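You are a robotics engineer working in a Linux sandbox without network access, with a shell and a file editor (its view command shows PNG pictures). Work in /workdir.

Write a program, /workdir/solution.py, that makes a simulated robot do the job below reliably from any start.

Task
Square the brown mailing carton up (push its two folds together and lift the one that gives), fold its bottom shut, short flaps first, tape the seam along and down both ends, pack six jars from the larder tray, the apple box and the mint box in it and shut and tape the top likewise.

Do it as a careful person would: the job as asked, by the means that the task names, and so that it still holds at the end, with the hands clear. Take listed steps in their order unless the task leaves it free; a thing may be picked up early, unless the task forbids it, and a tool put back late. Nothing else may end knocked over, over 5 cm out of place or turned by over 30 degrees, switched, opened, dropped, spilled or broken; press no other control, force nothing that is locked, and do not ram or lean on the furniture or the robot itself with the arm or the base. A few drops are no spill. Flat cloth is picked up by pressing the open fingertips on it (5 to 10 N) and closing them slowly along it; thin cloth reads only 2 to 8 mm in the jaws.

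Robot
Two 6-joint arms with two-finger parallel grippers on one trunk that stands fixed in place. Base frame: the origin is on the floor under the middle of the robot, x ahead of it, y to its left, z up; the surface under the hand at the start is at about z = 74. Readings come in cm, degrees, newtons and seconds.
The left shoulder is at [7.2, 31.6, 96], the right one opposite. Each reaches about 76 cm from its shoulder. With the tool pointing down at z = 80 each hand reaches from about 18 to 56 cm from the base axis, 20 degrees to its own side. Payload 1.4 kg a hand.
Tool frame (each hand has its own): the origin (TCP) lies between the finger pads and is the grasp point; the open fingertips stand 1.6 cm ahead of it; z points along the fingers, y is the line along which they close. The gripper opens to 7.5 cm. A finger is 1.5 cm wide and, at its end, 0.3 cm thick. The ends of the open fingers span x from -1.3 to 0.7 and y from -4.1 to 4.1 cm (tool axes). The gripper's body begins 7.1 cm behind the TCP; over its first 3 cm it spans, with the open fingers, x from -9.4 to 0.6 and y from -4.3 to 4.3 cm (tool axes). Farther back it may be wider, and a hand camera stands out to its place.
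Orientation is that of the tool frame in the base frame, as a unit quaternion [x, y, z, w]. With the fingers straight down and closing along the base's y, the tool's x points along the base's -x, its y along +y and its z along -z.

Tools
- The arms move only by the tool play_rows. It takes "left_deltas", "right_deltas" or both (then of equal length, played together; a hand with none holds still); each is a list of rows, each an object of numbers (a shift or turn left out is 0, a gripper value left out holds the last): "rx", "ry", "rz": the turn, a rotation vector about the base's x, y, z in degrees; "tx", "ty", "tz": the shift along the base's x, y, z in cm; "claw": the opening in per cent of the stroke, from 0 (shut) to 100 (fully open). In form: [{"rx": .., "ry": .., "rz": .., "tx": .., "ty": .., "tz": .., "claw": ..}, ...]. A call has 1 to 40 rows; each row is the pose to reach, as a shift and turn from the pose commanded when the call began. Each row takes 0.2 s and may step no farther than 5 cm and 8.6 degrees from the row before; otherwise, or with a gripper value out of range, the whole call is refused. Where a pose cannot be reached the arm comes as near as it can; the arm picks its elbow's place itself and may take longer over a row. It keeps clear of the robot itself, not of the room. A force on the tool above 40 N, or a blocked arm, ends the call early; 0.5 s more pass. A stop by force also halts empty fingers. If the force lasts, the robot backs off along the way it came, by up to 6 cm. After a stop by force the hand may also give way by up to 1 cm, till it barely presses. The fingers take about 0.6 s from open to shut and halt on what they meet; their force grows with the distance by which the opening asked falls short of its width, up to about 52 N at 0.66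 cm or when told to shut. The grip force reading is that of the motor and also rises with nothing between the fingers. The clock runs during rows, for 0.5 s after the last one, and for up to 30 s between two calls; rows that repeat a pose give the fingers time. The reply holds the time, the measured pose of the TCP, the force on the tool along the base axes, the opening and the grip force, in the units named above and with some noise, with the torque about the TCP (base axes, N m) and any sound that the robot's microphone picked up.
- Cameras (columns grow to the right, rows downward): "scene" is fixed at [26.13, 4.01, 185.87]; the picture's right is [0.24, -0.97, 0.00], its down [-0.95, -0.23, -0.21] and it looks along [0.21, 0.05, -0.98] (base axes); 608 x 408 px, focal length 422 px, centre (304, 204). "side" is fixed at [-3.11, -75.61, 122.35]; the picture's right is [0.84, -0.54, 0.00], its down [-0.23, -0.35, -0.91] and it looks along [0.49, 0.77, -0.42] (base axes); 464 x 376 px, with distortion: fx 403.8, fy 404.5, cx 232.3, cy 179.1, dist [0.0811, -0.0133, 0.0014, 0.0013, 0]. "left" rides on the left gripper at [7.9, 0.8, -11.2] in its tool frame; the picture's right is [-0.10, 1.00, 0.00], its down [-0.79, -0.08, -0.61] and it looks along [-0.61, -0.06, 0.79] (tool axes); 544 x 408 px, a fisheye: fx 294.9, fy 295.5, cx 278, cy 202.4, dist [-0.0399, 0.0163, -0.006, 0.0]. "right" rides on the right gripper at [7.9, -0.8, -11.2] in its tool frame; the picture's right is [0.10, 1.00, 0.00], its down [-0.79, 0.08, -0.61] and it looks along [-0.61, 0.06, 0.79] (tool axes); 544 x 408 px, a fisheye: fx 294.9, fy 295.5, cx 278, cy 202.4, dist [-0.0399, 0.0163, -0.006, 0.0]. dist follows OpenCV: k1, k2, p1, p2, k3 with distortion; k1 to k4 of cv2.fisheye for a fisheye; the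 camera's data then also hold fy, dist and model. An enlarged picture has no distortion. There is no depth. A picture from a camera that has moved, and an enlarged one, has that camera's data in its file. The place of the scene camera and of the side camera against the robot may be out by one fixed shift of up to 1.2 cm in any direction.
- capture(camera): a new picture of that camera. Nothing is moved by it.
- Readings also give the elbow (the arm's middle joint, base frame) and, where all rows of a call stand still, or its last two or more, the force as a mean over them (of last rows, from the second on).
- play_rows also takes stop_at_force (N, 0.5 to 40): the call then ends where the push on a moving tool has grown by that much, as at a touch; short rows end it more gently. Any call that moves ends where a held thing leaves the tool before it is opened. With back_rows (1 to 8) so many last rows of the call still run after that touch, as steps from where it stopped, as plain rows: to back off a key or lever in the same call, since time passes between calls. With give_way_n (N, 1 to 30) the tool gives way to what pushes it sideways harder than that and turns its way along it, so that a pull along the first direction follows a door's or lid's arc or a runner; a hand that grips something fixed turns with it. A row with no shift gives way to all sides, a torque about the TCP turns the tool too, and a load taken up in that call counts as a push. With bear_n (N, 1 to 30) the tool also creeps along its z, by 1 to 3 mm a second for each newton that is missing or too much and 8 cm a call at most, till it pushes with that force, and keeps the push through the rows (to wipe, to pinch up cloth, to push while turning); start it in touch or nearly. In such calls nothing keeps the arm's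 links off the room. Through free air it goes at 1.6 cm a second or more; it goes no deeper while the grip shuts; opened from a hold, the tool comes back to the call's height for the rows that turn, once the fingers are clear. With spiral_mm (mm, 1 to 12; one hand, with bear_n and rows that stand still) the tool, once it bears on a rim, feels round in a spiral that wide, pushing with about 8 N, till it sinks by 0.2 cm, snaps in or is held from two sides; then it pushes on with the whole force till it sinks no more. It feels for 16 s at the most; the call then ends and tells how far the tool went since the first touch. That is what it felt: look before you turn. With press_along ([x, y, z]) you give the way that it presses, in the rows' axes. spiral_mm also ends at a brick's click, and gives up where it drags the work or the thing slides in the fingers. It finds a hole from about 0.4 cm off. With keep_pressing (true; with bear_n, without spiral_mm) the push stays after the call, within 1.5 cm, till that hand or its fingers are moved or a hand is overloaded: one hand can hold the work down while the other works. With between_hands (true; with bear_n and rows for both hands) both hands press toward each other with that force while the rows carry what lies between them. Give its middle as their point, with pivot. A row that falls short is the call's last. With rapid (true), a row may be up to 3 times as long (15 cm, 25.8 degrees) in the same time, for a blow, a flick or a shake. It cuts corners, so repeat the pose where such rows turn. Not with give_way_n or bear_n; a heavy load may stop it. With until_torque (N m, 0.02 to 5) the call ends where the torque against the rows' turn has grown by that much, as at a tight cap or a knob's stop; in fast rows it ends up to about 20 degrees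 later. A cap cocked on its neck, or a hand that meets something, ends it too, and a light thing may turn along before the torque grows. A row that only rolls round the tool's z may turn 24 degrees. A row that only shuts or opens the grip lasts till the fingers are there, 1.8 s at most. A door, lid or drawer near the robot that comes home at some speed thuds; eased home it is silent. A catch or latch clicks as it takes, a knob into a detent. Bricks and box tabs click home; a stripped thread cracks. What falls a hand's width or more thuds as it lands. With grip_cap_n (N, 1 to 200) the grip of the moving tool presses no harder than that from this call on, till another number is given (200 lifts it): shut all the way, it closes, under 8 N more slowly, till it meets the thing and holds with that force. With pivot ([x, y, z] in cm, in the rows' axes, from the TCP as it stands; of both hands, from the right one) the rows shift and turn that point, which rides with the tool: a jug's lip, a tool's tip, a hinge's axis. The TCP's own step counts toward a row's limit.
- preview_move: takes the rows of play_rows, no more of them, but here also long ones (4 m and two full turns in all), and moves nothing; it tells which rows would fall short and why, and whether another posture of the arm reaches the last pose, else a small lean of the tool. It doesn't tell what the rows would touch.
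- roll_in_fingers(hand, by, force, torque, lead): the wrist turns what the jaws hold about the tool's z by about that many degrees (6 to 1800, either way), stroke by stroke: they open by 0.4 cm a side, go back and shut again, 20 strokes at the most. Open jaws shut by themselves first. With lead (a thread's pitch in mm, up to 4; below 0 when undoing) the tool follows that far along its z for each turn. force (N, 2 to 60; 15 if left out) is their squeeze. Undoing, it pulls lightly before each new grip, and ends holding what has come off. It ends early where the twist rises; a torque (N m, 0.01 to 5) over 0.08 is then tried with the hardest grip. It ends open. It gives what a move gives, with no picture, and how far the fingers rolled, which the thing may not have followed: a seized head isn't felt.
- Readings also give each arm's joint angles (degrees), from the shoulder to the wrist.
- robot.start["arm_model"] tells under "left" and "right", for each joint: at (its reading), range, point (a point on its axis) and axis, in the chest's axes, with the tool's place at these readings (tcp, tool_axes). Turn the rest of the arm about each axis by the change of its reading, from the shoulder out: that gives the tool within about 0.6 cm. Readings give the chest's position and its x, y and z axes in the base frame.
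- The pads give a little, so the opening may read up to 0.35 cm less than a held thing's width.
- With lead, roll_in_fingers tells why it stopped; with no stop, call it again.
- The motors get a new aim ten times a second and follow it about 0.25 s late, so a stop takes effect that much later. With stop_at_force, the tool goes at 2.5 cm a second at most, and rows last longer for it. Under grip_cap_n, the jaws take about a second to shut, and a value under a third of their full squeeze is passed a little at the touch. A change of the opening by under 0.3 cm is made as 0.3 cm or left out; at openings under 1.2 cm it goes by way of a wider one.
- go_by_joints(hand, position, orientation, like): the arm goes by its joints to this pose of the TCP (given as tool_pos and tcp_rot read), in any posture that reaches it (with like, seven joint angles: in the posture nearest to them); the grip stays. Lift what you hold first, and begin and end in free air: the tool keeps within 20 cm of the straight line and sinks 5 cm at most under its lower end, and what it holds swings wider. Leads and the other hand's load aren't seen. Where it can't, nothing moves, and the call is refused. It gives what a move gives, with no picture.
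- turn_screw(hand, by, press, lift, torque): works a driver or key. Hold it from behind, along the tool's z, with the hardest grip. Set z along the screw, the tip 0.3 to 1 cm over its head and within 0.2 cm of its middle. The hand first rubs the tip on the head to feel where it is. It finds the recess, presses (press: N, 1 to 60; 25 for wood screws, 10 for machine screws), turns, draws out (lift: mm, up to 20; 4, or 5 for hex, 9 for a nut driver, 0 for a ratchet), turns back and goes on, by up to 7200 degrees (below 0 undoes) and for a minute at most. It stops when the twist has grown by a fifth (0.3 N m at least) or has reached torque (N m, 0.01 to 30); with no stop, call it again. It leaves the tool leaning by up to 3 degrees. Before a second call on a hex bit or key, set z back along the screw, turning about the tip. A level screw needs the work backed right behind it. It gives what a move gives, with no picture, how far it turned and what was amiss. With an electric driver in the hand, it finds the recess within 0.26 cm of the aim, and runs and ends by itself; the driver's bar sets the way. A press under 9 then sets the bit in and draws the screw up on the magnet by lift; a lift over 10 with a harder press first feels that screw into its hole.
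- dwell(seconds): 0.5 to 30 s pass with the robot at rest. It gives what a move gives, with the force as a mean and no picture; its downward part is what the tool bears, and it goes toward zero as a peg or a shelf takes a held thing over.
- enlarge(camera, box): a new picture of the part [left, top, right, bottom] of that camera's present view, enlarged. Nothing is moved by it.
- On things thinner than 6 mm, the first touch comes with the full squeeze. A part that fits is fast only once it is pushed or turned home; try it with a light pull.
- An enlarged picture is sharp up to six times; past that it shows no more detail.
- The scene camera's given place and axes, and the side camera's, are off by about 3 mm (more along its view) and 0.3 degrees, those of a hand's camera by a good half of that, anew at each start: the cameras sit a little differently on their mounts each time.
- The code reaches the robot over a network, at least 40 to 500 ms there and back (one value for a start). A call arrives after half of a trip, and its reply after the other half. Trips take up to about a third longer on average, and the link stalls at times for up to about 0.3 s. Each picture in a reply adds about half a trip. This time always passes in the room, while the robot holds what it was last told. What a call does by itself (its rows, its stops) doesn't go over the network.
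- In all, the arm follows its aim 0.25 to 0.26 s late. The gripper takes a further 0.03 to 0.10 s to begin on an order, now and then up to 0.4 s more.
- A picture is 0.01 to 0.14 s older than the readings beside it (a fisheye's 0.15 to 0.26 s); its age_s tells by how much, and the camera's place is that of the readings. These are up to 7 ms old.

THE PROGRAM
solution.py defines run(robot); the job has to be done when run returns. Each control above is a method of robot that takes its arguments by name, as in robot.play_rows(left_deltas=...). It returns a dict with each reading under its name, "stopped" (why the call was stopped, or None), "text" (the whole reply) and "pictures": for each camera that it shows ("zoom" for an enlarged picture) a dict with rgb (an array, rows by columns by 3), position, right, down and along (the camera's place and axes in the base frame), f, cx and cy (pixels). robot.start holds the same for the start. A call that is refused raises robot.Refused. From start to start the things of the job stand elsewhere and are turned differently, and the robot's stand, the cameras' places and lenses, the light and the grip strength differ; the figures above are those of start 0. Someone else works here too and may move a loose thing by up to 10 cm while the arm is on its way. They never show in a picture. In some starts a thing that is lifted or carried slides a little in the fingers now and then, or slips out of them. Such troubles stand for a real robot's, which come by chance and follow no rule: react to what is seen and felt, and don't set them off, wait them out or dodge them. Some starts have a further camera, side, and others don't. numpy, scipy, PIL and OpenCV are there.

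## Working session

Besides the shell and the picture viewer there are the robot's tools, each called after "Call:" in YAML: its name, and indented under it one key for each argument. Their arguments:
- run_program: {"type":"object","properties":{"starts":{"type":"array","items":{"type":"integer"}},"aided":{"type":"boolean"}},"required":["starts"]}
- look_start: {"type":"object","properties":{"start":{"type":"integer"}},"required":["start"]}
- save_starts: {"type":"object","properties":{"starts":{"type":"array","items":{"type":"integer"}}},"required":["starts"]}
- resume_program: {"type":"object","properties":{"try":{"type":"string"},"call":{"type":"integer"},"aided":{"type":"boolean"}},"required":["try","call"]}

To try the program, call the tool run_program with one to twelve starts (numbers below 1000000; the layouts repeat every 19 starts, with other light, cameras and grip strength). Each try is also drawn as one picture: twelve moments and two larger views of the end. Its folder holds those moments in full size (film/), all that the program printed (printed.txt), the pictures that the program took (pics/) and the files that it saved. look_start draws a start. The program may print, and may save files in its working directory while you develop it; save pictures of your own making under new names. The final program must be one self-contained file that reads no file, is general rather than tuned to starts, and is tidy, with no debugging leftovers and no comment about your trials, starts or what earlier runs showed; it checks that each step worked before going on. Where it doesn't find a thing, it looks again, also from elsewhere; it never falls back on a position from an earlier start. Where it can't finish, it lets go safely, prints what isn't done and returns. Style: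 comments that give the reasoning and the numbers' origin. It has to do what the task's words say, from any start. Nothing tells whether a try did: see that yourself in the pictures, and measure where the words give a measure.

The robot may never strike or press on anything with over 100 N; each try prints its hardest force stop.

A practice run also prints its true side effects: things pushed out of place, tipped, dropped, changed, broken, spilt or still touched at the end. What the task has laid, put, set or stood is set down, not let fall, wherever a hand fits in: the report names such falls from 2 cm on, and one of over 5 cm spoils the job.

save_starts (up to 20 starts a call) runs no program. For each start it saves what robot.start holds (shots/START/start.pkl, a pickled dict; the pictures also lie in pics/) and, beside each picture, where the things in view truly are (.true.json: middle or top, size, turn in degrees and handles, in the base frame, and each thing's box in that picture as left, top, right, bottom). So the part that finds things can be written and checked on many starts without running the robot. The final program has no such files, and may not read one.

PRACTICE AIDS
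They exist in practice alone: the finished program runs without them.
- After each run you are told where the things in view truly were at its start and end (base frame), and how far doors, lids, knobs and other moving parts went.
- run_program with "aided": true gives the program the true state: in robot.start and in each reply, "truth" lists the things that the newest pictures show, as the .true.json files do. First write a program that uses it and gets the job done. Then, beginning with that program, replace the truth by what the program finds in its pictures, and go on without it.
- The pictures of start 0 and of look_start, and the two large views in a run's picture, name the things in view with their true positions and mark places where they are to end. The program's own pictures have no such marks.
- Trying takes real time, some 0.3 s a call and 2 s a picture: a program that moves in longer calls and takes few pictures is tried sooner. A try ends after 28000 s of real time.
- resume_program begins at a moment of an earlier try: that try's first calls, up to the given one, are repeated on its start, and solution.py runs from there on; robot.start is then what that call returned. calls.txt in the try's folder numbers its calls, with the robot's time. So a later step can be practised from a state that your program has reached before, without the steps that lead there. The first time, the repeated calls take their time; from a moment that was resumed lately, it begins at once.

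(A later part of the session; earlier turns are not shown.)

```bash
cd /workdir && cat src/c_see.py src/d_calib.py src/e_job.py src/dev.py
```

```text
# ---------------------------------------------------------------- perception

def blur(a, sigma):
    return cv2.GaussianBlur(a, (0, 0), sigma)


def disc(radius):
    n = 2 * max(1, int(round(radius))) + 1
    return cv2.getStructuringElement(cv2.MORPH_ELLIPSE, (n, n))


def pick(image, px, mode=cv2.INTER_LINEAR):
    """The image's values at an array of pixels of any shape."""
    flat = np.ascontiguousarray(px, np.float32).reshape(-1, 2)
    n = len(flat)
    flat = np.pad(flat, ((0, -n % 1024), (0, 0))).reshape(-1, 1024, 2)
    out = cv2.remap(image, flat, None, mode)
    return out.reshape((-1,) + image.shape[2:])[:n].reshape(px.shape[:-1] + image.shape[2:])


def sample(view, pts, mask=None):
    """Colours of base-frame points in a view, and which of them it shows."""
    px = view.pixel(pts)
    if mask is None:
        mask = np.pad(np.ones(np.subtract(view.rgb.shape[:2], 4), np.uint8), 2)
    seen = (pick(mask, px, cv2.INTER_NEAREST) > 0) & ((pts - view.pose.p) @ view.pose.R[:, 2] > 1)
    return pick(view.rgb, px).astype(np.float32), seen


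def grid(frame, xs, ys, res):
    """Points of a frame's x-y plane laid out as a map: x up, y to the left."""
    X, Y = np.meshgrid(np.arange(xs[1], xs[0], -res), np.arange(ys[1], ys[0], -res), indexing="ij")
    return frame(np.stack([X, Y, np.zeros_like(X)], -1))


class BenchMap(View):
    """Enlarged scene pictures joined into one that looks straight down from the scene camera's place."""
    RES = 0.15
    XS, YS = (12.0, 88.0), (-72.0, 68.0)

    def __init__(self, tiles):
        self.points = grid(Pose((0, 0, TABLE)), self.XS, self.YS, self.RES)
        total, weight = 0.0, 0.0
        for tile in tiles:
            colours, seen = sample(tile, self.points)
            w = cv2.distanceTransform(seen.astype(np.uint8), cv2.DIST_L2, 3)
            total, weight = total + colours * w[..., None], weight + w
        self.seen = weight > 0
        eye = tiles[0].pose.p
        View.__init__(self, dict(
            rgb=(total / np.maximum(weight, 1e-3)[..., None]).round().astype(np.uint8), position=eye,
            right=-EY, down=-EX, along=-EZ, f=(eye[2] - TABLE) / self.RES,
            cx=(self.YS[1] - eye[1]) / self.RES + 0.5, cy=(self.XS[1] - eye[0]) / self.RES + 0.5))


def map_bench(rig):
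    """Covers the bench with enlarged scene pictures of about 0.13 cm a pixel."""
    scene = rig.look("scene")
    height, width = scene.rgb.shape[:2]
    px = scene.pixel(grid(Pose((0, 0, TABLE)), (18, 80), (-64, 58), 3.0)).reshape(-1, 2)
    px = px[np.all((px > 0) & (px < (width, height)), axis=1)]
    size = np.minimum(1.0, 0.13 * scene.f[0] / (scene.pose.p[2] - TABLE)) * vec(width, height)
    low, high = px.min(0), px.max(0)
    steps = [np.linspace(low[k], max(low[k], high[k] - size[k]), 1 + math.ceil(max(0, high[k] - low[k] - size[k]) / (size[k] - 6)))
             for k in (0, 1)]
    tiles = []
    for u in steps[0]:
        for v in steps[1]:
            corner = np.minimum(vec(u, v), vec(width, height) - size)
            if np.all((px >= corner) & (px <= corner + size), axis=1).sum() > 3:
                tiles.append(rig.zoom("scene", [*corner, *(corner + size)]))
    return BenchMap(tiles)


def place(x, y, yaw, z=TABLE):
    return Pose((x, y, z), rot(EZ, yaw))


def log_colours(rgb):
    """Logarithms, so that a step between two colours is as strong in dim light as in bright."""
    return np.log(np.asarray(rgb, np.float32) + 8)


def find_flat_carton(bench):
    """The flat carton's frame (x toward its top flaps, y toward its left fold) by its outline, creases and two slots."""
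    res, best = 0.2, (-np.inf, None)

    def score_map(frame, half):
        pts = grid(frame, (-half, half), (-half - 6, half + 6), res)
        img = blur(log_colours(sample(bench, pts)[0]), 0.8)
        across, along = (np.minimum(np.linalg.norm(g, axis=-1), 0.06) for g in np.gradient(img, axis=(0, 1)))
        grey = img.mean(-1)
        slot = np.clip(np.minimum(np.roll(grey, 4, 1), np.roll(grey, -4, 1)) - grey, 0, 0.4)
        crease = np.clip(np.minimum(np.roll(grey, 4, 0), np.roll(grey, -4, 0)) - grey, -0.05, 0.08)

        def line(image, x, y, dx, dy):
            mean = cv2.blur(image, (max(1, round(dy / res)), max(1, round(dx / res))))
            return ndimage.shift(mean, (x / res, y / res), order=0)

        total = 0.0
        for s in (-1, 1):
            total = (total + np.log(0.01 + line(across, s * FLAT_WIDE / 2, 0, 0, FLAT_LONG - 2))
                     + np.log(0.01 + line(along, 0, s * FLAT_LONG / 2, FLAT_WIDE - 2, 0))
                     + np.log(0.03 + line(slot, s * 8.7, FLAT_LONG / 2 - WIDE - 0.1, 6, 0))
                     + np.log(0.07 + line(crease, s * DEEP / 2, 0, 0, FLAT_LONG - 2)))
        k = np.unravel_index(np.argmax(total), total.shape)
        return total[k], Pose(pts[k], frame.R)

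    for yaw in np.arange(-40, 40.1, 2.0):
        best = max(best, score_map(place(43, 0, yaw, TABLE + 1.1), 36), key=lambda b: b[0])
    rough = best[1]
    for turn in np.arange(-1.5, 1.6, 0.5):
        best = max(best, score_map(rough.turned(EZ, turn), 16), key=lambda b: b[0])
    return place(*best[1].p[:2], heading(best[1].R[:, 0])), best[0]


# --------------------------------------------------------------- calibration

def grain(rgb, valid, sigma):
    """The wood's pattern without light and shade: a band pass, scaled to even contrast."""
    g, k = log_colours(rgb.mean(-1)), valid.astype(np.float32)
    d = (blur(g * k, sigma) / (blur(k, sigma) + 1e-4) - blur(g * k, 3 * sigma) / (blur(k, 3 * sigma) + 1e-4)) * k
    return d / np.sqrt(blur(d * d, 5 * sigma) / (blur(k, 5 * sigma) + 1e-3) + 0.006 ** 2)


def beside_fingers(view):
    """Mask of a hand picture without the black gripper and the lens's dark corners."""
    dark = cv2.morphologyEx((view.rgb.max(-1) < 60).astype(np.uint8), cv2.MORPH_OPEN, np.ones((7, 7), np.uint8))
    mask = 1 - cv2.dilate(dark, np.ones((15, 15), np.uint8))
    mask[300:] = mask[:3] = mask[:, :3] = mask[:, -3:] = 0
    return mask


def locate_camera(bench, bare, view, pivot):
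    """A hand camera's true pose, found by laying its picture of the bench over the map; None if they don't match."""
    res, first = bench.RES, view.pose
    col, row = bench.pixel(vec(*(first.p + 10 * first.R[:, 2])[:2], TABLE)).astype(int)
    part = (slice(max(row - 200, 0), row + 200), slice(max(col - 200, 0), col + 200))
    pts, rgb, known = bench.points[part], bench.rgb[part].astype(np.float32), bare[part]
    near = np.linalg.norm(pts[..., :2] - first.p[:2], axis=-1) < 1.3 * (first.p[2] - TABLE)
    mask = beside_fingers(view)

    # The error is mostly a turn about the fingertips: try each yaw, and let a shift stand in for the tilt.
    wood, best = np.pad(grain(rgb[::2, ::2], known[::2, ::2], 1.0), 14), (-np.inf, None)
    for yaw in np.arange(-9, 9.1, 1.5):
        view.pose = first.turned(EZ, yaw, pivot)
        colours, seen = sample(view, pts[::2, ::2], mask)
        match = cv2.matchTemplate(wood, grain(colours, seen & near[::2, ::2], 1.0), cv2.TM_CCORR)
        shift = (14 - np.array(np.unravel_index(match.argmax(), match.shape))) * 2 * res
        best = max(best, (match.max(), view.pose.shifted(vec(*shift, 0))), key=lambda b: b[0])
    view.pose = best[1]

    # Gauss-Newton on all six freedoms; places that don't correlate (things, shadows) lose their weight.
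    for sigma, skip, rounds in ((1.5, 2, 8), (1.0, 2, 6), (1.2, 1, 5)):
        p, k, n = pts[::skip, ::skip], known[::skip, ::skip], near[::skip, ::skip]
        a = grain(rgb[::skip, ::skip], k, sigma)
        for _ in range(rounds):
            colours, seen = sample(view, p, mask)
            b = grain(colours, seen & n & k, sigma)
            use = cv2.erode((seen & n & k).astype(np.uint8), np.ones((5, 5), np.uint8)) > 0
            alike = (blur(a * b, 8 * sigma) / np.sqrt(blur(a * a, 8 * sigma) * blur(b * b, 8 * sigma) + 1e-3))[use]
            if use.sum() < 1000:
                return None
            weight = np.clip(alike, 0, 1) ** 3 / (1 + (a - b)[use] ** 2)
            slope = -np.stack(np.gradient((a + b) / 2), -1)[use] / (res * skip)
            ray = p[use] - view.pose.p
            normal = np.column_stack([slope, -(slope * ray[:, :2]).sum(1) / ray[:, 2]])
            J = np.hstack([normal, np.radians(np.cross(ray, normal))])
            change = 1.3 * np.linalg.solve(J.T @ (J * weight[:, None]) + np.eye(6), J.T @ (weight * (b - a)[use]))
            view.pose = Pose(view.pose.p + change[:3], from_rotvec(change[3:]) @ view.pose.R)
    good = (alike > 0.6).sum() > 8000 and np.abs(change).max() < 0.04
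    return view.pose if good else None


def fit_arms(shots, nadir):
    """Both arms' models and the map's scale from (side, joints, read tool pose, read camera pose, true camera pose)."""
    def misfits(x):
        models = {s: ArmModel(s, ArmModel.USUAL + x[14 * k:14 * k + 14] * ArmModel.SPREAD) for k, s in enumerate(SIDES)}
        rows = []
        for side, q, read, camera, found in shots:
            guess = models[side].true_pose(q, read) @ models[side].mount @ read.inv() @ camera
            place_ = nadir + (1 + 0.006 * x[28]) * (guess.p - nadir)
            rows.append(np.r_[(found.p - place_) / 0.07, rotvec(found.R @ guess.R.T) / 0.15])
        return models, np.array(rows)

    x = np.zeros(29)
    for loss in ("linear", "cauchy"):
        x = optimize.least_squares(lambda v: np.r_[misfits(v)[1].ravel(), v], x, loss=loss, f_scale=2.5, max_nfev=8).x
    models, rows = misfits(x)
    return models, 0.006 * x[28], np.sqrt((rows ** 2).mean(1))


# Looks for the left arm (the right one mirrors them): place, heading, lean, and turns about the tool's x and z.
CALIBRATION_LOOKS = (((38, 44, 96), 45, 15, 10, 0), ((52, 36, 94), -25, 25, -15, -20), ((54, 20, 93), 10, 15, 15, -35),
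                     ((46, 16, 95), -45, 25, 0, 15), ((32, 18, 91), -10, 0, -15, -45), ((30, 30, 97), 0, 20, 20, 55),
                     ((44, 40, 92), 15, 5, -20, 50), ((28, 44, 93), 50, 5, 0, -40))


def calibrate(rig, bench, bare):
    """The motors' readings are some degrees off: measure both arms against the scene camera's map."""
    shots = []
    for rise in (0.0, 2.5):
        for (x, y, z), yaw, lean, swing, roll in CALIBRATION_LOOKS:
            goals = {}
            for side in SIDES:
                s = hand_sign(side)
                goals[side] = Pose((x - rise, s * y, z + rise), down(s * yaw, lean) @ rot(EX, s * swing) @ rot(EZ, s * roll))
            rig.move(**goals, step=4.5, turn=8.2, hold=1)
            for side, arm in rig.arms.items():
                view = rig.look(side)
                camera = arm.read @ (arm.at @ arm.model.mount).inv() @ view.pose
                found = locate_camera(bench, bare, view, arm.at.p)
                if found is not None:
                    shots.append((side, arm.q, arm.read, camera, found))
        models, scale, misfit = fit_arms(shots, vec(*bench.pose.p[:2], TABLE))
        good = [sum(shot[0] == side and m < 2.5 for shot, m in zip(shots, misfit)) for side in SIDES]
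        if min(good) >= 4:
            break
    else:
        raise Failed("the hand cameras could not be matched with the scene camera")
    for side, arm in rig.arms.items():
        arm.refit(models[side])
    # A map that came out too large was taken from lower down than the camera's data say.
    rig.scene_drop = (bench.pose.p[2] - TABLE) * scale / (1 + scale)
    bench.pose = bench.pose.shifted(-rig.scene_drop * EZ)
    return good, misfit


# ----------------------------------------------------------------- the job


def tip_at(point, R, tip=TIP):
    return Pose(point - R @ tip, R)


PARK = {s: Pose((14, 56 * hand_sign(s), 98), down(60 * hand_sign(s))) for s in SIDES}


class Job:
    def __init__(self, robot):
        self.rig = Rig(robot)

    def survey(self):
        rig = self.rig
        rig.move(**PARK, step=4.5, turn=8.2)
        bench = map_bench(rig)
        flat, _ = find_flat_carton(bench)
        inside = np.abs(flat.inv()(bench.points))
        bare = bench.seen & ((inside[..., 0] > FLAT_WIDE / 2 + 3) | (inside[..., 1] > FLAT_LONG / 2 + 3))
        print(calibrate(rig, bench, bare), rig.scene_drop, [a.model.numbers for a in rig.arms.values()])
        self.flat, _ = find_flat_carton(bench)
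        self.bench = bench


# ---- dev helpers
FLUSH=1
import pickle, os, time, sys, io
np.set_printoptions(precision=2, suppress=True, linewidth=200)
NCALL = [0]; LAST = {}
_call = Rig.call
def _counted(self, name, **a):
    r = _call(self, name, **a)
    NCALL[0] += 1
    if r.get('stopped'): print('  [%d] %s STOPPED: %s' % (NCALL[0], name, r['stopped'][:90]))
    if name == 'play_rows':
        for l in r['text'].split('\n'):
            if l.split(':')[0].split('_')[0] not in ('left','right','time','chest position','chest axes') and l.strip() and 'joints allow' not in l and not l.startswith('stop'): print('  [%d] |' % NCALL[0], l[:300])
    if 'truth' in r:
        Rig.truth = r['truth']
        for x in Rig.truth: LAST[x['name']] = x
    if 'time' in r: Rig.time = r['time']
    with open('states.pkl', 'ab') as f: pickle.dump((NCALL[0], _plain(self.arms), Rig.truth), f)
    return r
Rig.call = _counted
Rig.truth = []; Rig.time = 0
_play = Rig.play
def _checked(self, tracks, **o):
    for s, tr in tracks.items():
        rooms = [self.arms[s].room(p, f) for p, c, f in tr]
        if min(rooms) < 0.5:
            k = int(np.argmin(rooms)); print('  [%d] LIMIT %s room %.1f at row %d/%d' % (NCALL[0] + 1, s, rooms[k], k, len(tr)), tr[k][0].p, self.arms[s].joints_for(tr[k][0], tr[k][2]).round(0))
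    return _play(self, tracks, **o)
Rig.play = _checked
def show(rig, tag, sides=SIDES):
    for s in sides:
        a = rig.arms[s]
        print('[%d] %s %s aim' % (NCALL[0], tag, s[0]), a.aim.p.round(1), 'err', a.at.p - a.aim.p, rotvec(a.at.R @ a.aim.R.T).round(1), 'F', a.force.round(0), 'gap', a.gap, 'q', a.q.round(0).astype(int))
def truth(name, t=None):
    return [x for x in (t or Rig.truth) if x['name'] == name]
def tshow(tag=''):
    o = []
    for x in Rig.truth:
        n = x['name'].replace('brown mailing carton', 'C')
        if 'now' in x: o.append('%s=%.0f' % (n[2:].replace(' flap','').replace(' bottom','B').replace(' top','T').replace(' wall','W'), x['now']))
        elif n in ('C', 'red tape gun'): o.append('%s %s yaw %.0f tilt %s' % (n, x['centre'], x['yaw'], x.get('tilt')))
    print('[%d] T %s:' % (NCALL[0], tag), '; '.join(sorted(o)))
def save(name, v):
    cv2.imwrite(name + '.png', cv2.cvtColor(v.rgb if isinstance(v, View) else v, cv2.COLOR_RGB2BGR))
NSNAP = [0]
def snap(rig, p, half=22, cams=('scene', 'side'), tag=''):
    for cam in cams:
        if cam in SIDES: z = rig.look(cam)
        elif cam == 'scene': z = rig.close_up(np.array(p, float), half)
        else:
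            v = getattr(rig, 'sideview', None)
            if v is None: continue
            c = v.pixel(p); h = half * v.f[0] / np.linalg.norm(v.pose.p - p)
            H, W = v.rgb.shape[:2]
            hw, hh = min(h * W / H, W / 2), min(h, H / 2)
            c = np.clip(c, [hw, hh], [W - hw, H - hh])
            z = rig.zoom(cam, [c[0] - hw, c[1] - hh, c[0] + hw, c[1] + hh])
        save('s%02d_%s_%s' % (NSNAP[0], tag, cam), z); NSNAP[0] += 1
    tshow(tag)
def _plain(o):
    if isinstance(o, (Pose, View, Arm, ArmModel, Rig, Job)) or type(o).__module__ == Pose.__module__ and hasattr(o, '__dict__') and not isinstance(o, type):
        return ('__obj__', type(o).__name__, {k: _plain(v) for k, v in o.__dict__.items() if k not in ('robot', 'left', 'right') or not isinstance(o, Rig)})
    if isinstance(o, dict): return {k: _plain(v) for k, v in o.items()}
    if isinstance(o, list): return [_plain(v) for v in o]
    if isinstance(o, tuple): return tuple(_plain(v) for v in o)
    return o
def _live(o):
    if isinstance(o, tuple) and len(o) == 3 and isinstance(o[0], str) and o[0] == '__obj__':
        c = globals()[o[1]]; x = c.__new__(c); x.__dict__.update({k: _live(v) for k, v in o[2].items()}); return x
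    if isinstance(o, dict): return {k: _live(v) for k, v in o.items()}
    if isinstance(o, list): return [_live(v) for v in o]
    if isinstance(o, tuple): return tuple(_live(v) for v in o)
    return o
def checkpoint(job, name):
    job.rig.call('dwell', seconds=0.5)
    job.truth_ = Rig.truth
    pickle.dump((NCALL[0], _plain(job)), open('ck_%s.pkl' % name, 'wb'))
    print('CHECKPOINT', name, 'call', NCALL[0], 'time', Rig.time)
def begin(robot, run=None, name=None, at=None):
    if run is None:
        job = Job(robot)
        if 'side' in robot.start['pictures']: job.rig.sideview = View(robot.start['pictures']['side'])
        return job
    NCALL[0], o = pickle.load(open('/workdir/runs/%s/ck_%s.pkl' % (run, name), 'rb'))
    job = _live(o); rig = job.rig
    rig.robot = robot; rig.left, rig.right = rig.arms['left'], rig.arms['right']
    for a in rig.arms.values():
        if not hasattr(a,'push'): a.load, a.contact, a.push, a.lag = (np.zeros(3), 0.0), TIP, np.zeros(3), np.zeros(6)
    Rig.truth = getattr(job, 'truth_', None) or robot.start.get('truth', [])
    if at:
        with open('/workdir/runs/%s/states.pkl' % at[0], 'rb') as f:
            while NCALL[0] != at[1] or f.tell() == 0: NCALL[0], arms, Rig.truth = pickle.load(f)
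        rig.arms = _live(arms); rig.left, rig.right = rig.arms['left'], rig.arms['right']
    return job
def jacobian(side, q):
    T0 = arm_frames(side, q)[-1]; J = np.zeros((6, 6))
    for k in range(6):
        d = np.zeros(6); d[k] = 0.01; T = arm_frames(side, q + d)[-1]
        J[:, k] = np.r_[(T.p - T0.p) / 100, np.radians(rotvec(T.R @ T0.R.T))] / math.radians(0.01)
    return J

def tframe():
    t = truth('brown mailing carton inside')[0]
    return place(t['top'][0], t['top'][1], t['yaw'] + 90) @ Pose((4.2, -7.5, 0))
def theta():
    w = [x['now'] if 'back' not in x['name'] else 180 - x['now'] for x in Rig.truth if 'wall' in x['name']]
    return round(w[0], 1) if w else None
def tbox():
    """true frame of the carton: origin at the middle of the front wall's inner face; x to the top flaps, y to the left fold"""
    t = truth('brown mailing carton')[0]
    return place(t['centre'][0], t['centre'][1], t['yaw'] + 90)
def tgun():
    t = LAST.get('red tape gun') or dict(centre=[53.1,-31.4,76.9], yaw=15.0)
    return place(t['centre'][0], t['centre'][1], t['yaw'], t['centre'][2]) @ Pose((-2.33, -1.62, 0))
def wrench(arm):
    """outside force and torque (about TCP, base axes) from the motors' lag"""
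    return np.linalg.solve(jacobian(arm.side, arm.q).T, -arm.lag / ArmModel.SOFT)
def tall(*words):
    for x in Rig.truth:
        if any(w in x['name'] for w in words): print('   ', {k: v for k, v in x.items() if k != 'box'})
def tstand():
    """true frame of the standing carton: on the table, x = long axis toward near-left"""
    t = truth('brown mailing carton inside')
    if t: return place(*t[0]['top'][:2], 135 + wrap(t[0]['yaw'] - 135, 180))
    t = truth('brown mailing carton')[0]; h = 135 + wrap(t['yaw'] - 135, 180)
    return place(*t['centre'][:2], h) @ Pose((0, -7.68 if t['centre'][2] > 83 else 7.68, 0))
def flaps(which='bottom'):
    return ' '.join('%s=%.0f' % (x['name'].split()[3][0].upper(), x['now']) for x in sorted(Rig.truth, key=lambda x: x['name']) if which + ' flap' in x['name'])
def arm_balls(side, pose, gap):
    sh, el, pi, ce, _ = arm_frames(side, solve_arm(side, pose)[0])
    return np.vstack([placed(pose, hand_shape(gap)), chain(sh, el, 3.6), chain(el, pi, 3.4), chain(pi, ce, 3.6)])
def apart(a, b):
    return np.min(np.linalg.norm(a[:, None, :3] - b[None, :, :3], axis=-1) - a[:, None, 3] - b[None, :, 3])
def flap_block(S, out, half, z, a):
    side = np.cross(EZ, out); F = Pose(half * out + z * EZ, np.column_stack([out, side, EZ])).turned(side, -a)
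    return Block(S @ F @ Pose((0.17, 0, 3.75)), (0.35, 14.4 if half > 10 else 22, 7.5))
_play2 = Rig.play
def _apart(self, tracks, **o):
    n = len(next(iter(tracks.values()))); worst = (99, 0)
    for k in range(n):
        e = {s: tracks[s][k][:2] if s in tracks else (a.aim, a.claw) for s, a in self.arms.items()}
        worst = min(worst, (apart(*[arm_balls(s, p, c * .075) for s, (p, c) in e.items()]), k))
    if worst[0] < 0.3: print('  [%d] LIMIT arms apart %.1f at row %d/%d' % (NCALL[0] + 1, *worst, n))
    return _play2(self, tracks, **o)
if os.environ.get('DRY'): Rig.play = _apart
```

```bash
cd /workdir && cat exp/e24.py exp/e26.py exp/e28.py
```

```text
def on(out,half,z,a,r=6.0,gap=0.0,u=0):
    a=math.radians(a); n=out*math.cos(a)+EZ*math.sin(a); d=-out*math.sin(a)+EZ*math.cos(a)
    return half*out+z*EZ+r*d+(0.3+gap)*n+u
def run(robot):
    job=begin(robot,'020_start2','e'); S=tstand().shifted(job.off); h=17.2
    rig=job.rig; L,R=rig.left,rig.right
    def ls(a,roll=22,g=7.5,gap=0): return S@tip_at(on(EX,11.18,h-.4,a,r=4.7,gap=gap,u=-4.2*EY),rot(EX,-roll)@down(180,40),vec(-.3,-g/2-.15,1.6))
    def la(a,roll,g,r=5.6,gap=0): return S@tip_at(on(-EY,7.68,h,a,r=r,gap=gap,u=6.5*EX),rot(EX,-roll)@down(180,40),vec(-.3,g/2+.15,1.6))
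    def rb(a,gap=0): return S@tip_at(on(EY,7.68,h,a,r=5.6,gap=gap,u=-2*EX),down(-85,np.interp(a,[0,90],[46,35])))
    def rep(tag): print(NCALL[0],tag,flaps(),'th',theta(),'F',L.force.round(0),R.force.round(0),'gap',L.gap,[(t['centre'],t['yaw']) for t in truth('brown mailing carton')])
    def back(): return 99 if os.environ.get('DRY') else [x['now'] for x in Rig.truth if 'back bottom' in x['name']][0]
    def lc(a,gap=0): return S@tip_at(on(EX,11.18,h-.4,a,r=5.4,gap=gap,u=.7*EY),down(180,np.interp(a,[0,90],[46,32])))
    def rs(a,gap=0): return S@tip_at(on(-EX,11.18,h-.4,a,r=5.2,gap=gap,u=.7*EY),down(np.interp(a,[30,100],[-55,-88]),np.interp(a,[0,60,100],[44,31,29]),np.interp(a,[0,30,100],[-50,-55,-86])))
    rig.move(left=[lc(0,4).shifted(2*EZ),lc(0,1.5)],right=[rs(0,3).shifted(vec(-6,-9,3)),rs(0,1.5)],claw=0)
    A=np.linspace(0,101,8); rig.move(left=[lc(a) for a in A],right=[rs(a) for a in A],step=.8); rep('shorts')
    rig.move(left=[lc(80),lc(55),lc(45,1),lc(45,1).shifted(S.R@vec(9,0,1))],step=1.5); rep('left off')
    rig.move(left=ls(50,gap=1.5).shifted(S.R@vec(9,0,0)),claw=100,hold=2)
    rig.move(left=[ls(50,gap=1.5),ls(55),ls(75),ls(101)],step=1); rep('left on')
    tr=[(ls(101,22+26*t,7.5-5.0*t),(7.5-5.0*t)/.075) for t in np.linspace(0,1,11)[1:]]
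    tr=[(p,c,-p.R[:,1]*3*(k+1)/10) for k,(p,c) in enumerate(tr)]
    if rig.play(dict(left=tr+tr[-1:])): rig.play(dict(left=tr[-1:]*2))
    rep('pinch'); show(rig,'pinch',['left']); snap(rig,S(0,0,17),half=16)
    if back()<30: return
    rig.move(left=[la(48,42,2.5,r=4),la(49,25,2.5,r=5.8),la(50,0,2.5,r=5.8)],step=1,turn=6); rep('slid')
    rig.move(right=[R.aim.shifted(4*EZ),rb(0,2).shifted(5*EZ),rb(0,1.2)],step=2.5); rep('right out')
    rig.move(left=[la(65,-8,2.5),la(80,-15,2.5),la(90,-15,2.5)],push=-4*EZ,step=1); rep('A')
    rig.move(left=la(90,-10,0,r=5.2),claw=0,push=-12*EZ,rows=4); rep('A shut'); snap(rig,S(0,0,17),half=16)
    if back()<70: return
    rig.move(right=[rb(a) for a in range(0,91,15)],step=1); rig.move(right=rb(90),push=-6*EZ,rows=2); rep('B'); snap(rig,S(0,0,17),half=16)
    rig.call('dwell',seconds=2)
    rig.move(right=[rb(a) for a in (90,70,50)]+[rb(40,2)],push=0,step=1.2)
    rig.move(left=[la(a,-10,0) for a in (90,70,50)]+[la(40,-10,0,gap=2)],push=0,step=1.2); rep('released')
    rig.move(left=L.aim.shifted(S.R@vec(12,0,3)),right=[R.aim.shifted(vec(-4,-10,1)),Pose((44,-38,95),down(10,20))],step=4)
    snap(rig,S(0,0,17),half=16)
    G=tgun().shifted(job.off)
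    A=Pose((-3.4,0,-0.7),down(0,25)); B=Pose((-1.6,0,-0.7),down(180))
    rig.move(right=[(G@A).shifted(7*EZ),G@A],claw=60,step=2.5); rig.move(right=G@A,claw=0,hold=3)
    R.load=(A.inv()(4,1.5,0),3.7); H=place(35,-46,60,76.9)
    rig.move(right=[(G@A).shifted(6*EZ),(H@A).shifted(6*EZ),(H@A).shifted(.8*EZ)],step=2.5)
    R.load=(np.zeros(3),0)
    rig.move(right=H@A,step=.5); rig.move(right=H@A,claw=60,hold=2)
    mid=Pose(H.p+vec(0,0,12),down(-25))
    rig.move(right=[(H@A).shifted(8*EZ),mid,(H@B).shifted(8*EZ),H@B],step=2.5,turn=8); rig.move(right=H@B,claw=0,hold=3)
    R.load=(B.inv()(4,1.5,0),3.7)
    rig.move(right=(H@B).shifted(14*EZ),step=2.5)
    C=S.shifted(17.38*EZ)
    def gun(u,z,psi):
        gx=-EZ*math.cos(math.radians(psi))-EX*math.sin(math.radians(psi)); gy=-EX*math.cos(math.radians(psi))+EZ*math.sin(math.radians(psi))
        return C@Pose((u,0,z),np.column_stack([gx,gy,np.cross(gx,gy)]))@Pose((-16.45,3.4,0))@B
    rig.move(right=[Pose((42,-40,102),(H@B).toward(gun(-17,0,-15),.3).R),gun(-19,-2,-15)]); rep('gun'); tall('gun')
    checkpoint(job,'g')
    def hold(up=0): return S@tip_at(vec(6.5,0,17.38+up),down(180,42))
    rig.move(left=[hold(8).shifted(3*S.R[:,0]),hold(6)],claw=100); rig.move(left=hold(1.5),step=.8)
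    rig.move(left=hold(0),claw=60,push=-16*EZ,step=.4,rows=4); rep('held')
    snap(rig,S(0,0,17),half=22)
    checkpoint(job,'h')
def on(out,half,z,a,r=6.0,gap=0.0,u=0):
    a=math.radians(a); n=out*math.cos(a)+EZ*math.sin(a); d=-out*math.sin(a)+EZ*math.cos(a)
    return half*out+z*EZ+r*d+(0.3+gap)*n+u
def run(robot):
    job=begin(robot,'020_start2','e'); S=tstand().shifted(job.off); h=17.2
    job=begin(robot,'020_start2','e',at=('029_start2',96)); rig=job.rig; L,R=rig.left,rig.right
    def ls(a,roll=25,g=7.5,gap=0): return S@tip_at(on(EX,11.18,h-.4,a,r=4.7,gap=gap,u=-5*EY),rot(EX,-roll)@down(180,45),vec(-.3,-g/2-.15,1.6))
    def lg(a,g=0,r=1.5): return S@tip_at(on(-EY,7.68,h,a,r=r,gap=-.3,u=6.5*EX),rot(EX,-a)@down(180,45),vec(-.3,max(g/2-.18,0),1.6))
    def ra(a,gap=0): return S@tip_at(on(-EY,7.68,h,a,r=4.8,gap=gap,u=-6*EX),down(-85,22))
    def lb(a,gap=0): return S@tip_at(on(EY,7.68,h,a,r=5.6,gap=gap,u=6.5*EX),rot(EX,-np.interp(a,[0,90],[25,8]))@down(180,40))
    def rep(tag): print(NCALL[0],tag,flaps(),'th',theta(),'F',L.force.round(0),R.force.round(0),'gap',L.gap,'err',S.R.T@(L.at(TIP)-L.aim(TIP)),'push',(S.R.T@L.push).round(1),[(t['centre'],t['yaw']) for t in truth('brown mailing carton')])
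    def back(): return 99 if os.environ.get('DRY') else [x['now'] for x in Rig.truth if 'back bottom' in x['name']][0]
    def play(tr):
        if rig.play(dict(left=tr+tr[-1:])): rig.play(dict(left=tr[-1:]*2))
    rig.move(left=ls(50,gap=1.5).shifted(S.R@vec(9,0,0)),claw=100,hold=2)
    rig.move(left=[ls(50,gap=1.5),ls(55)],step=1.5); rig.move(left=ls(101),push=-4.5*EZ,step=.6); rep('left on')
    rig.settle('left'); rep('settled'); p0=L.push
    tr=[(ls(101,25+23*t,7.5-4.6*t),(7.5-4.6*t)/.075,t) for t in np.linspace(0,1,11)[1:]]
    play([(p,c,p0-p.R[:,1]*2.5*t) for p,c,t in tr]); rep('pinch'); p0,a0=L.push,L.aim
    play([(a0.toward(lg(48),t),2.9*(1-t)/.075,p0*(1-t)) for t in np.linspace(0,1,7)[1:]]); rep('grip'); snap(rig,S(0,0,17),half=16)
    if back()<30: return
    rig.move(right=[R.aim.shifted(6.5*EZ),ra(62,3)],step=2)
    rig.move(left=[lg(55),lg(63)],step=1,turn=4); rep('63')
    rig.move(right=ra(60),push=-2*EZ,step=1); rep('taken'); snap(rig,S(0,0,17),half=16)
    rig.move(left=L.aim,claw=10,hold=2); rig.move(left=L.aim.shifted(S.R@vec(8,0,0)-2*L.aim.R[:,2]),step=2); rep('left out')
    rig.move(right=[ra(75),ra(90)],push=-5*EZ,step=1); rig.move(right=ra(90),push=-13*EZ,rows=2); rep('A')
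    if back()<70: return
    rig.move(left=[lb(0,1.5).shifted(9*S.R[:,0]),lb(0,1.2)],claw=0)
    rig.move(left=[lb(a) for a in range(0,91,15)],push=-2*EZ,step=1); rig.move(left=lb(90),push=-8*EZ,rows=2); rep('B'); snap(rig,S(0,0,17),half=16)
    rig.call('dwell',seconds=3)
    rig.move(left=[lb(a) for a in (90,70,50)]+[lb(40,2)],push=0,step=1.2)
    rig.move(right=[ra(a) for a in (90,70,55)]+[S@tip_at(vec(-6,-3,h+6.5),down(-85,30))],push=0,step=1.2); rep('released')
    rig.move(left=L.aim.shifted(S.R@vec(12,0,3)),right=[R.aim.shifted(vec(-4,-14,0)),Pose((44,-38,95),down(10,20))],step=4)
    snap(rig,S(0,0,17),half=16)
    G=tgun().shifted(job.off)
    A=Pose((-3.4,0,-0.7),down(0,25)); B=Pose((-1.6,0,-0.7),down(180))
    rig.move(right=[(G@A).shifted(7*EZ),G@A],claw=60,step=2.5); rig.move(right=G@A,claw=0,hold=3)
    R.load=(A.inv()(4,1.5,0),3.7); H=place(35,-46,60,76.9)
    rig.move(right=[(G@A).shifted(6*EZ),(H@A).shifted(6*EZ),(H@A).shifted(.8*EZ)],step=2.5)
    R.load=(np.zeros(3),0)
    rig.move(right=H@A,step=.5); rig.move(right=H@A,claw=60,hold=2)
    mid=Pose(H.p+vec(0,0,12),down(-25))
    rig.move(right=[(H@A).shifted(8*EZ),mid,(H@B).shifted(8*EZ),H@B],step=2.5,turn=8); rig.move(right=H@B,claw=0,hold=3)
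    R.load=(B.inv()(4,1.5,0),3.7)
    rig.move(right=(H@B).shifted(14*EZ),step=2.5)
    C=S.shifted(17.38*EZ)
    def gun(u,z,psi):
        gx=-EZ*math.cos(math.radians(psi))-EX*math.sin(math.radians(psi)); gy=-EX*math.cos(math.radians(psi))+EZ*math.sin(math.radians(psi))
        return C@Pose((u,0,z),np.column_stack([gx,gy,np.cross(gx,gy)]))@Pose((-16.45,3.4,0))@B
    rig.move(right=[Pose((42,-40,102),(H@B).toward(gun(-17,0,-15),.3).R),gun(-19,-2,-15)]); rep('gun'); tall('gun')
    checkpoint(job,'g')
    def hold(up=0): return S@tip_at(vec(6.5,0,17.38+up),down(180,42))
    rig.move(left=[hold(8).shifted(3*S.R[:,0]),hold(6)],claw=100); rig.move(left=hold(1.5),step=.8)
    rig.move(left=hold(0),claw=60,push=-16*EZ,step=.4,rows=4); rep('held')
    snap(rig,S(0,0,17),half=22)
    checkpoint(job,'h')
def on(out,half,z,a,r=6.0,gap=0.0,u=0):
    a=math.radians(a); n=out*math.cos(a)+EZ*math.sin(a); d=-out*math.sin(a)+EZ*math.cos(a)
    return half*out+z*EZ+r*d+(0.3+gap)*n+u
def run(robot):
    job=begin(robot,'020_start2','e'); S=tstand().shifted(job.off); h=17.2
    job=begin(robot,'020_start2','e',at=('031_start2',102)); rig=job.rig; L,R=rig.left,rig.right
    def ls(a,roll=25,g=7.5,gap=0): return S@tip_at(on(EX,11.18,h-.4,a,r=4.7,gap=gap,u=-5*EY),rot(EX,-roll)@down(180,45),vec(-.3,-g/2-.15,1.6))
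    def lg(a,g=0,r=1.5): return S@tip_at(on(-EY,7.68,h,a,r=r,gap=-.3,u=6.5*EX),rot(EX,-a)@down(180,45),vec(-.3,max(g/2-.18,0),1.6))
    def ra(a,gap=-.1): return S@tip_at(on(-EY,7.68,h,a,r=5.2,gap=gap,u=-6*EX),down(-85,24),vec(.3,0,1.6))
    def lb(a,gap=0): return S@tip_at(on(EY,7.68,h,a,r=5.6,gap=gap,u=7*EX),rot(EX,-np.interp(a,[0,90],[28,8]))@down(180,40),vec(.3,0,1.6))
    def rep(tag): print(NCALL[0],tag,flaps(),'th',theta(),'F',L.force.round(0),R.force.round(0),'gap',L.gap,'err',S.R.T@(L.at(TIP)-L.aim(TIP)),'push',(S.R.T@L.push).round(1),[(t['centre'],t['yaw']) for t in truth('brown mailing carton')])
    def back(): return 99 if os.environ.get('DRY') else [x['now'] for x in Rig.truth if 'back bottom' in x['name']][0]
    def play(tr):
        if rig.play(dict(left=tr+tr[-1:])): rig.play(dict(left=tr[-1:]*2))
    rig.move(right=[S@tip_at(vec(-6,1.8,h+2),down(-86,29)),S@tip_at(vec(-6,1.8,h+6),down(-85,32))],step=2); rep('up')
    rig.move(left=[lg(57),lg(66)],step=1,turn=4); rep('66')
    rig.move(right=[S@tip_at(vec(-6,-3.3,h+5.5),down(-85,30)),ra(62,.6)],step=1.5); rig.move(right=ra(62),push=-4.5*EZ,rows=3); rep('taken'); snap(rig,S(0,0,17),half=16)
    o=lg(62,r=2.4).shifted(.4*lg(62).R[:,1])
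    play([(L.aim.toward(lg(62),t),32*t,np.zeros(3)) for t in (.3,.6,1)]+[(o,32,np.zeros(3))]); rep('open')
    rig.move(left=o.shifted(S.R@vec(8,0,0)),step=2); rep('left out')
    rig.move(right=[ra(75),ra(90)],push=-5*EZ,step=1); rig.move(right=ra(90),push=-13*EZ,rows=2); rep('A')
    if back()<70: return
    rig.move(left=[lb(0,1.5).shifted(9*S.R[:,0]),lb(0,1.2)],claw=0)
    rig.move(left=[lb(a) for a in range(0,91,15)],push=-2*EZ,step=1); rig.move(left=lb(90),push=-8*EZ,rows=2); rep('B'); snap(rig,S(0,0,17),half=16)
    rig.call('dwell',seconds=3)
    rig.move(left=[lb(a) for a in (90,70,50)]+[lb(40,2)],push=0,step=1.2)
    rig.move(right=[ra(a) for a in (90,70,55)]+[S@tip_at(vec(-6,-3,h+6.5),down(-85,30))],push=0,step=1.2); rep('released')
    rig.move(left=L.aim.shifted(S.R@vec(12,0,3)),right=[R.aim.shifted(vec(-4,-14,0)),Pose((44,-38,95),down(10,20))],step=4)
    snap(rig,S(0,0,17),half=16)
    G=tgun().shifted(job.off)
    A=Pose((-3.4,0,-0.7),down(0,25)); B=Pose((-1.6,0,-0.7),down(180))
    rig.move(right=[(G@A).shifted(7*EZ),G@A],claw=60,step=2.5); rig.move(right=G@A,claw=0,hold=3)
    R.load=(A.inv()(4,1.5,0),3.7); H=place(35,-46,60,76.9)
    rig.move(right=[(G@A).shifted(6*EZ),(H@A).shifted(6*EZ),(H@A).shifted(.8*EZ)],step=2.5)
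    R.load=(np.zeros(3),0)
    rig.move(right=H@A,step=.5); rig.move(right=H@A,claw=60,hold=2)
    mid=Pose(H.p+vec(0,0,12),down(-25))
    rig.move(right=[(H@A).shifted(8*EZ),mid,(H@B).shifted(8*EZ),H@B],step=2.5,turn=8); rig.move(right=H@B,claw=0,hold=3)
    R.load=(B.inv()(4,1.5,0),3.7)
    rig.move(right=(H@B).shifted(14*EZ),step=2.5)
    C=S.shifted(17.38*EZ)
    def gun(u,z,psi):
        gx=-EZ*math.cos(math.radians(psi))-EX*math.sin(math.radians(psi)); gy=-EX*math.cos(math.radians(psi))+EZ*math.sin(math.radians(psi))
        return C@Pose((u,0,z),np.column_stack([gx,gy,np.cross(gx,gy)]))@Pose((-16.45,3.4,0))@B
    rig.move(right=[Pose((42,-40,102),(H@B).toward(gun(-17,0,-15),.3).R),gun(-19,-2,-15)]); rep('gun'); tall('gun')
    checkpoint(job,'g')
    def hold(up=0): return S@tip_at(vec(6.5,0,17.38+up),down(180,42))
    rig.move(left=[hold(8).shifted(3*S.R[:,0]),hold(6)],claw=100); rig.move(left=hold(1.5),step=.8)
    rig.move(left=hold(0),claw=60,push=-16*EZ,step=.4,rows=4); rep('held')
    snap(rig,S(0,0,17),half=22)
    checkpoint(job,'h')
```

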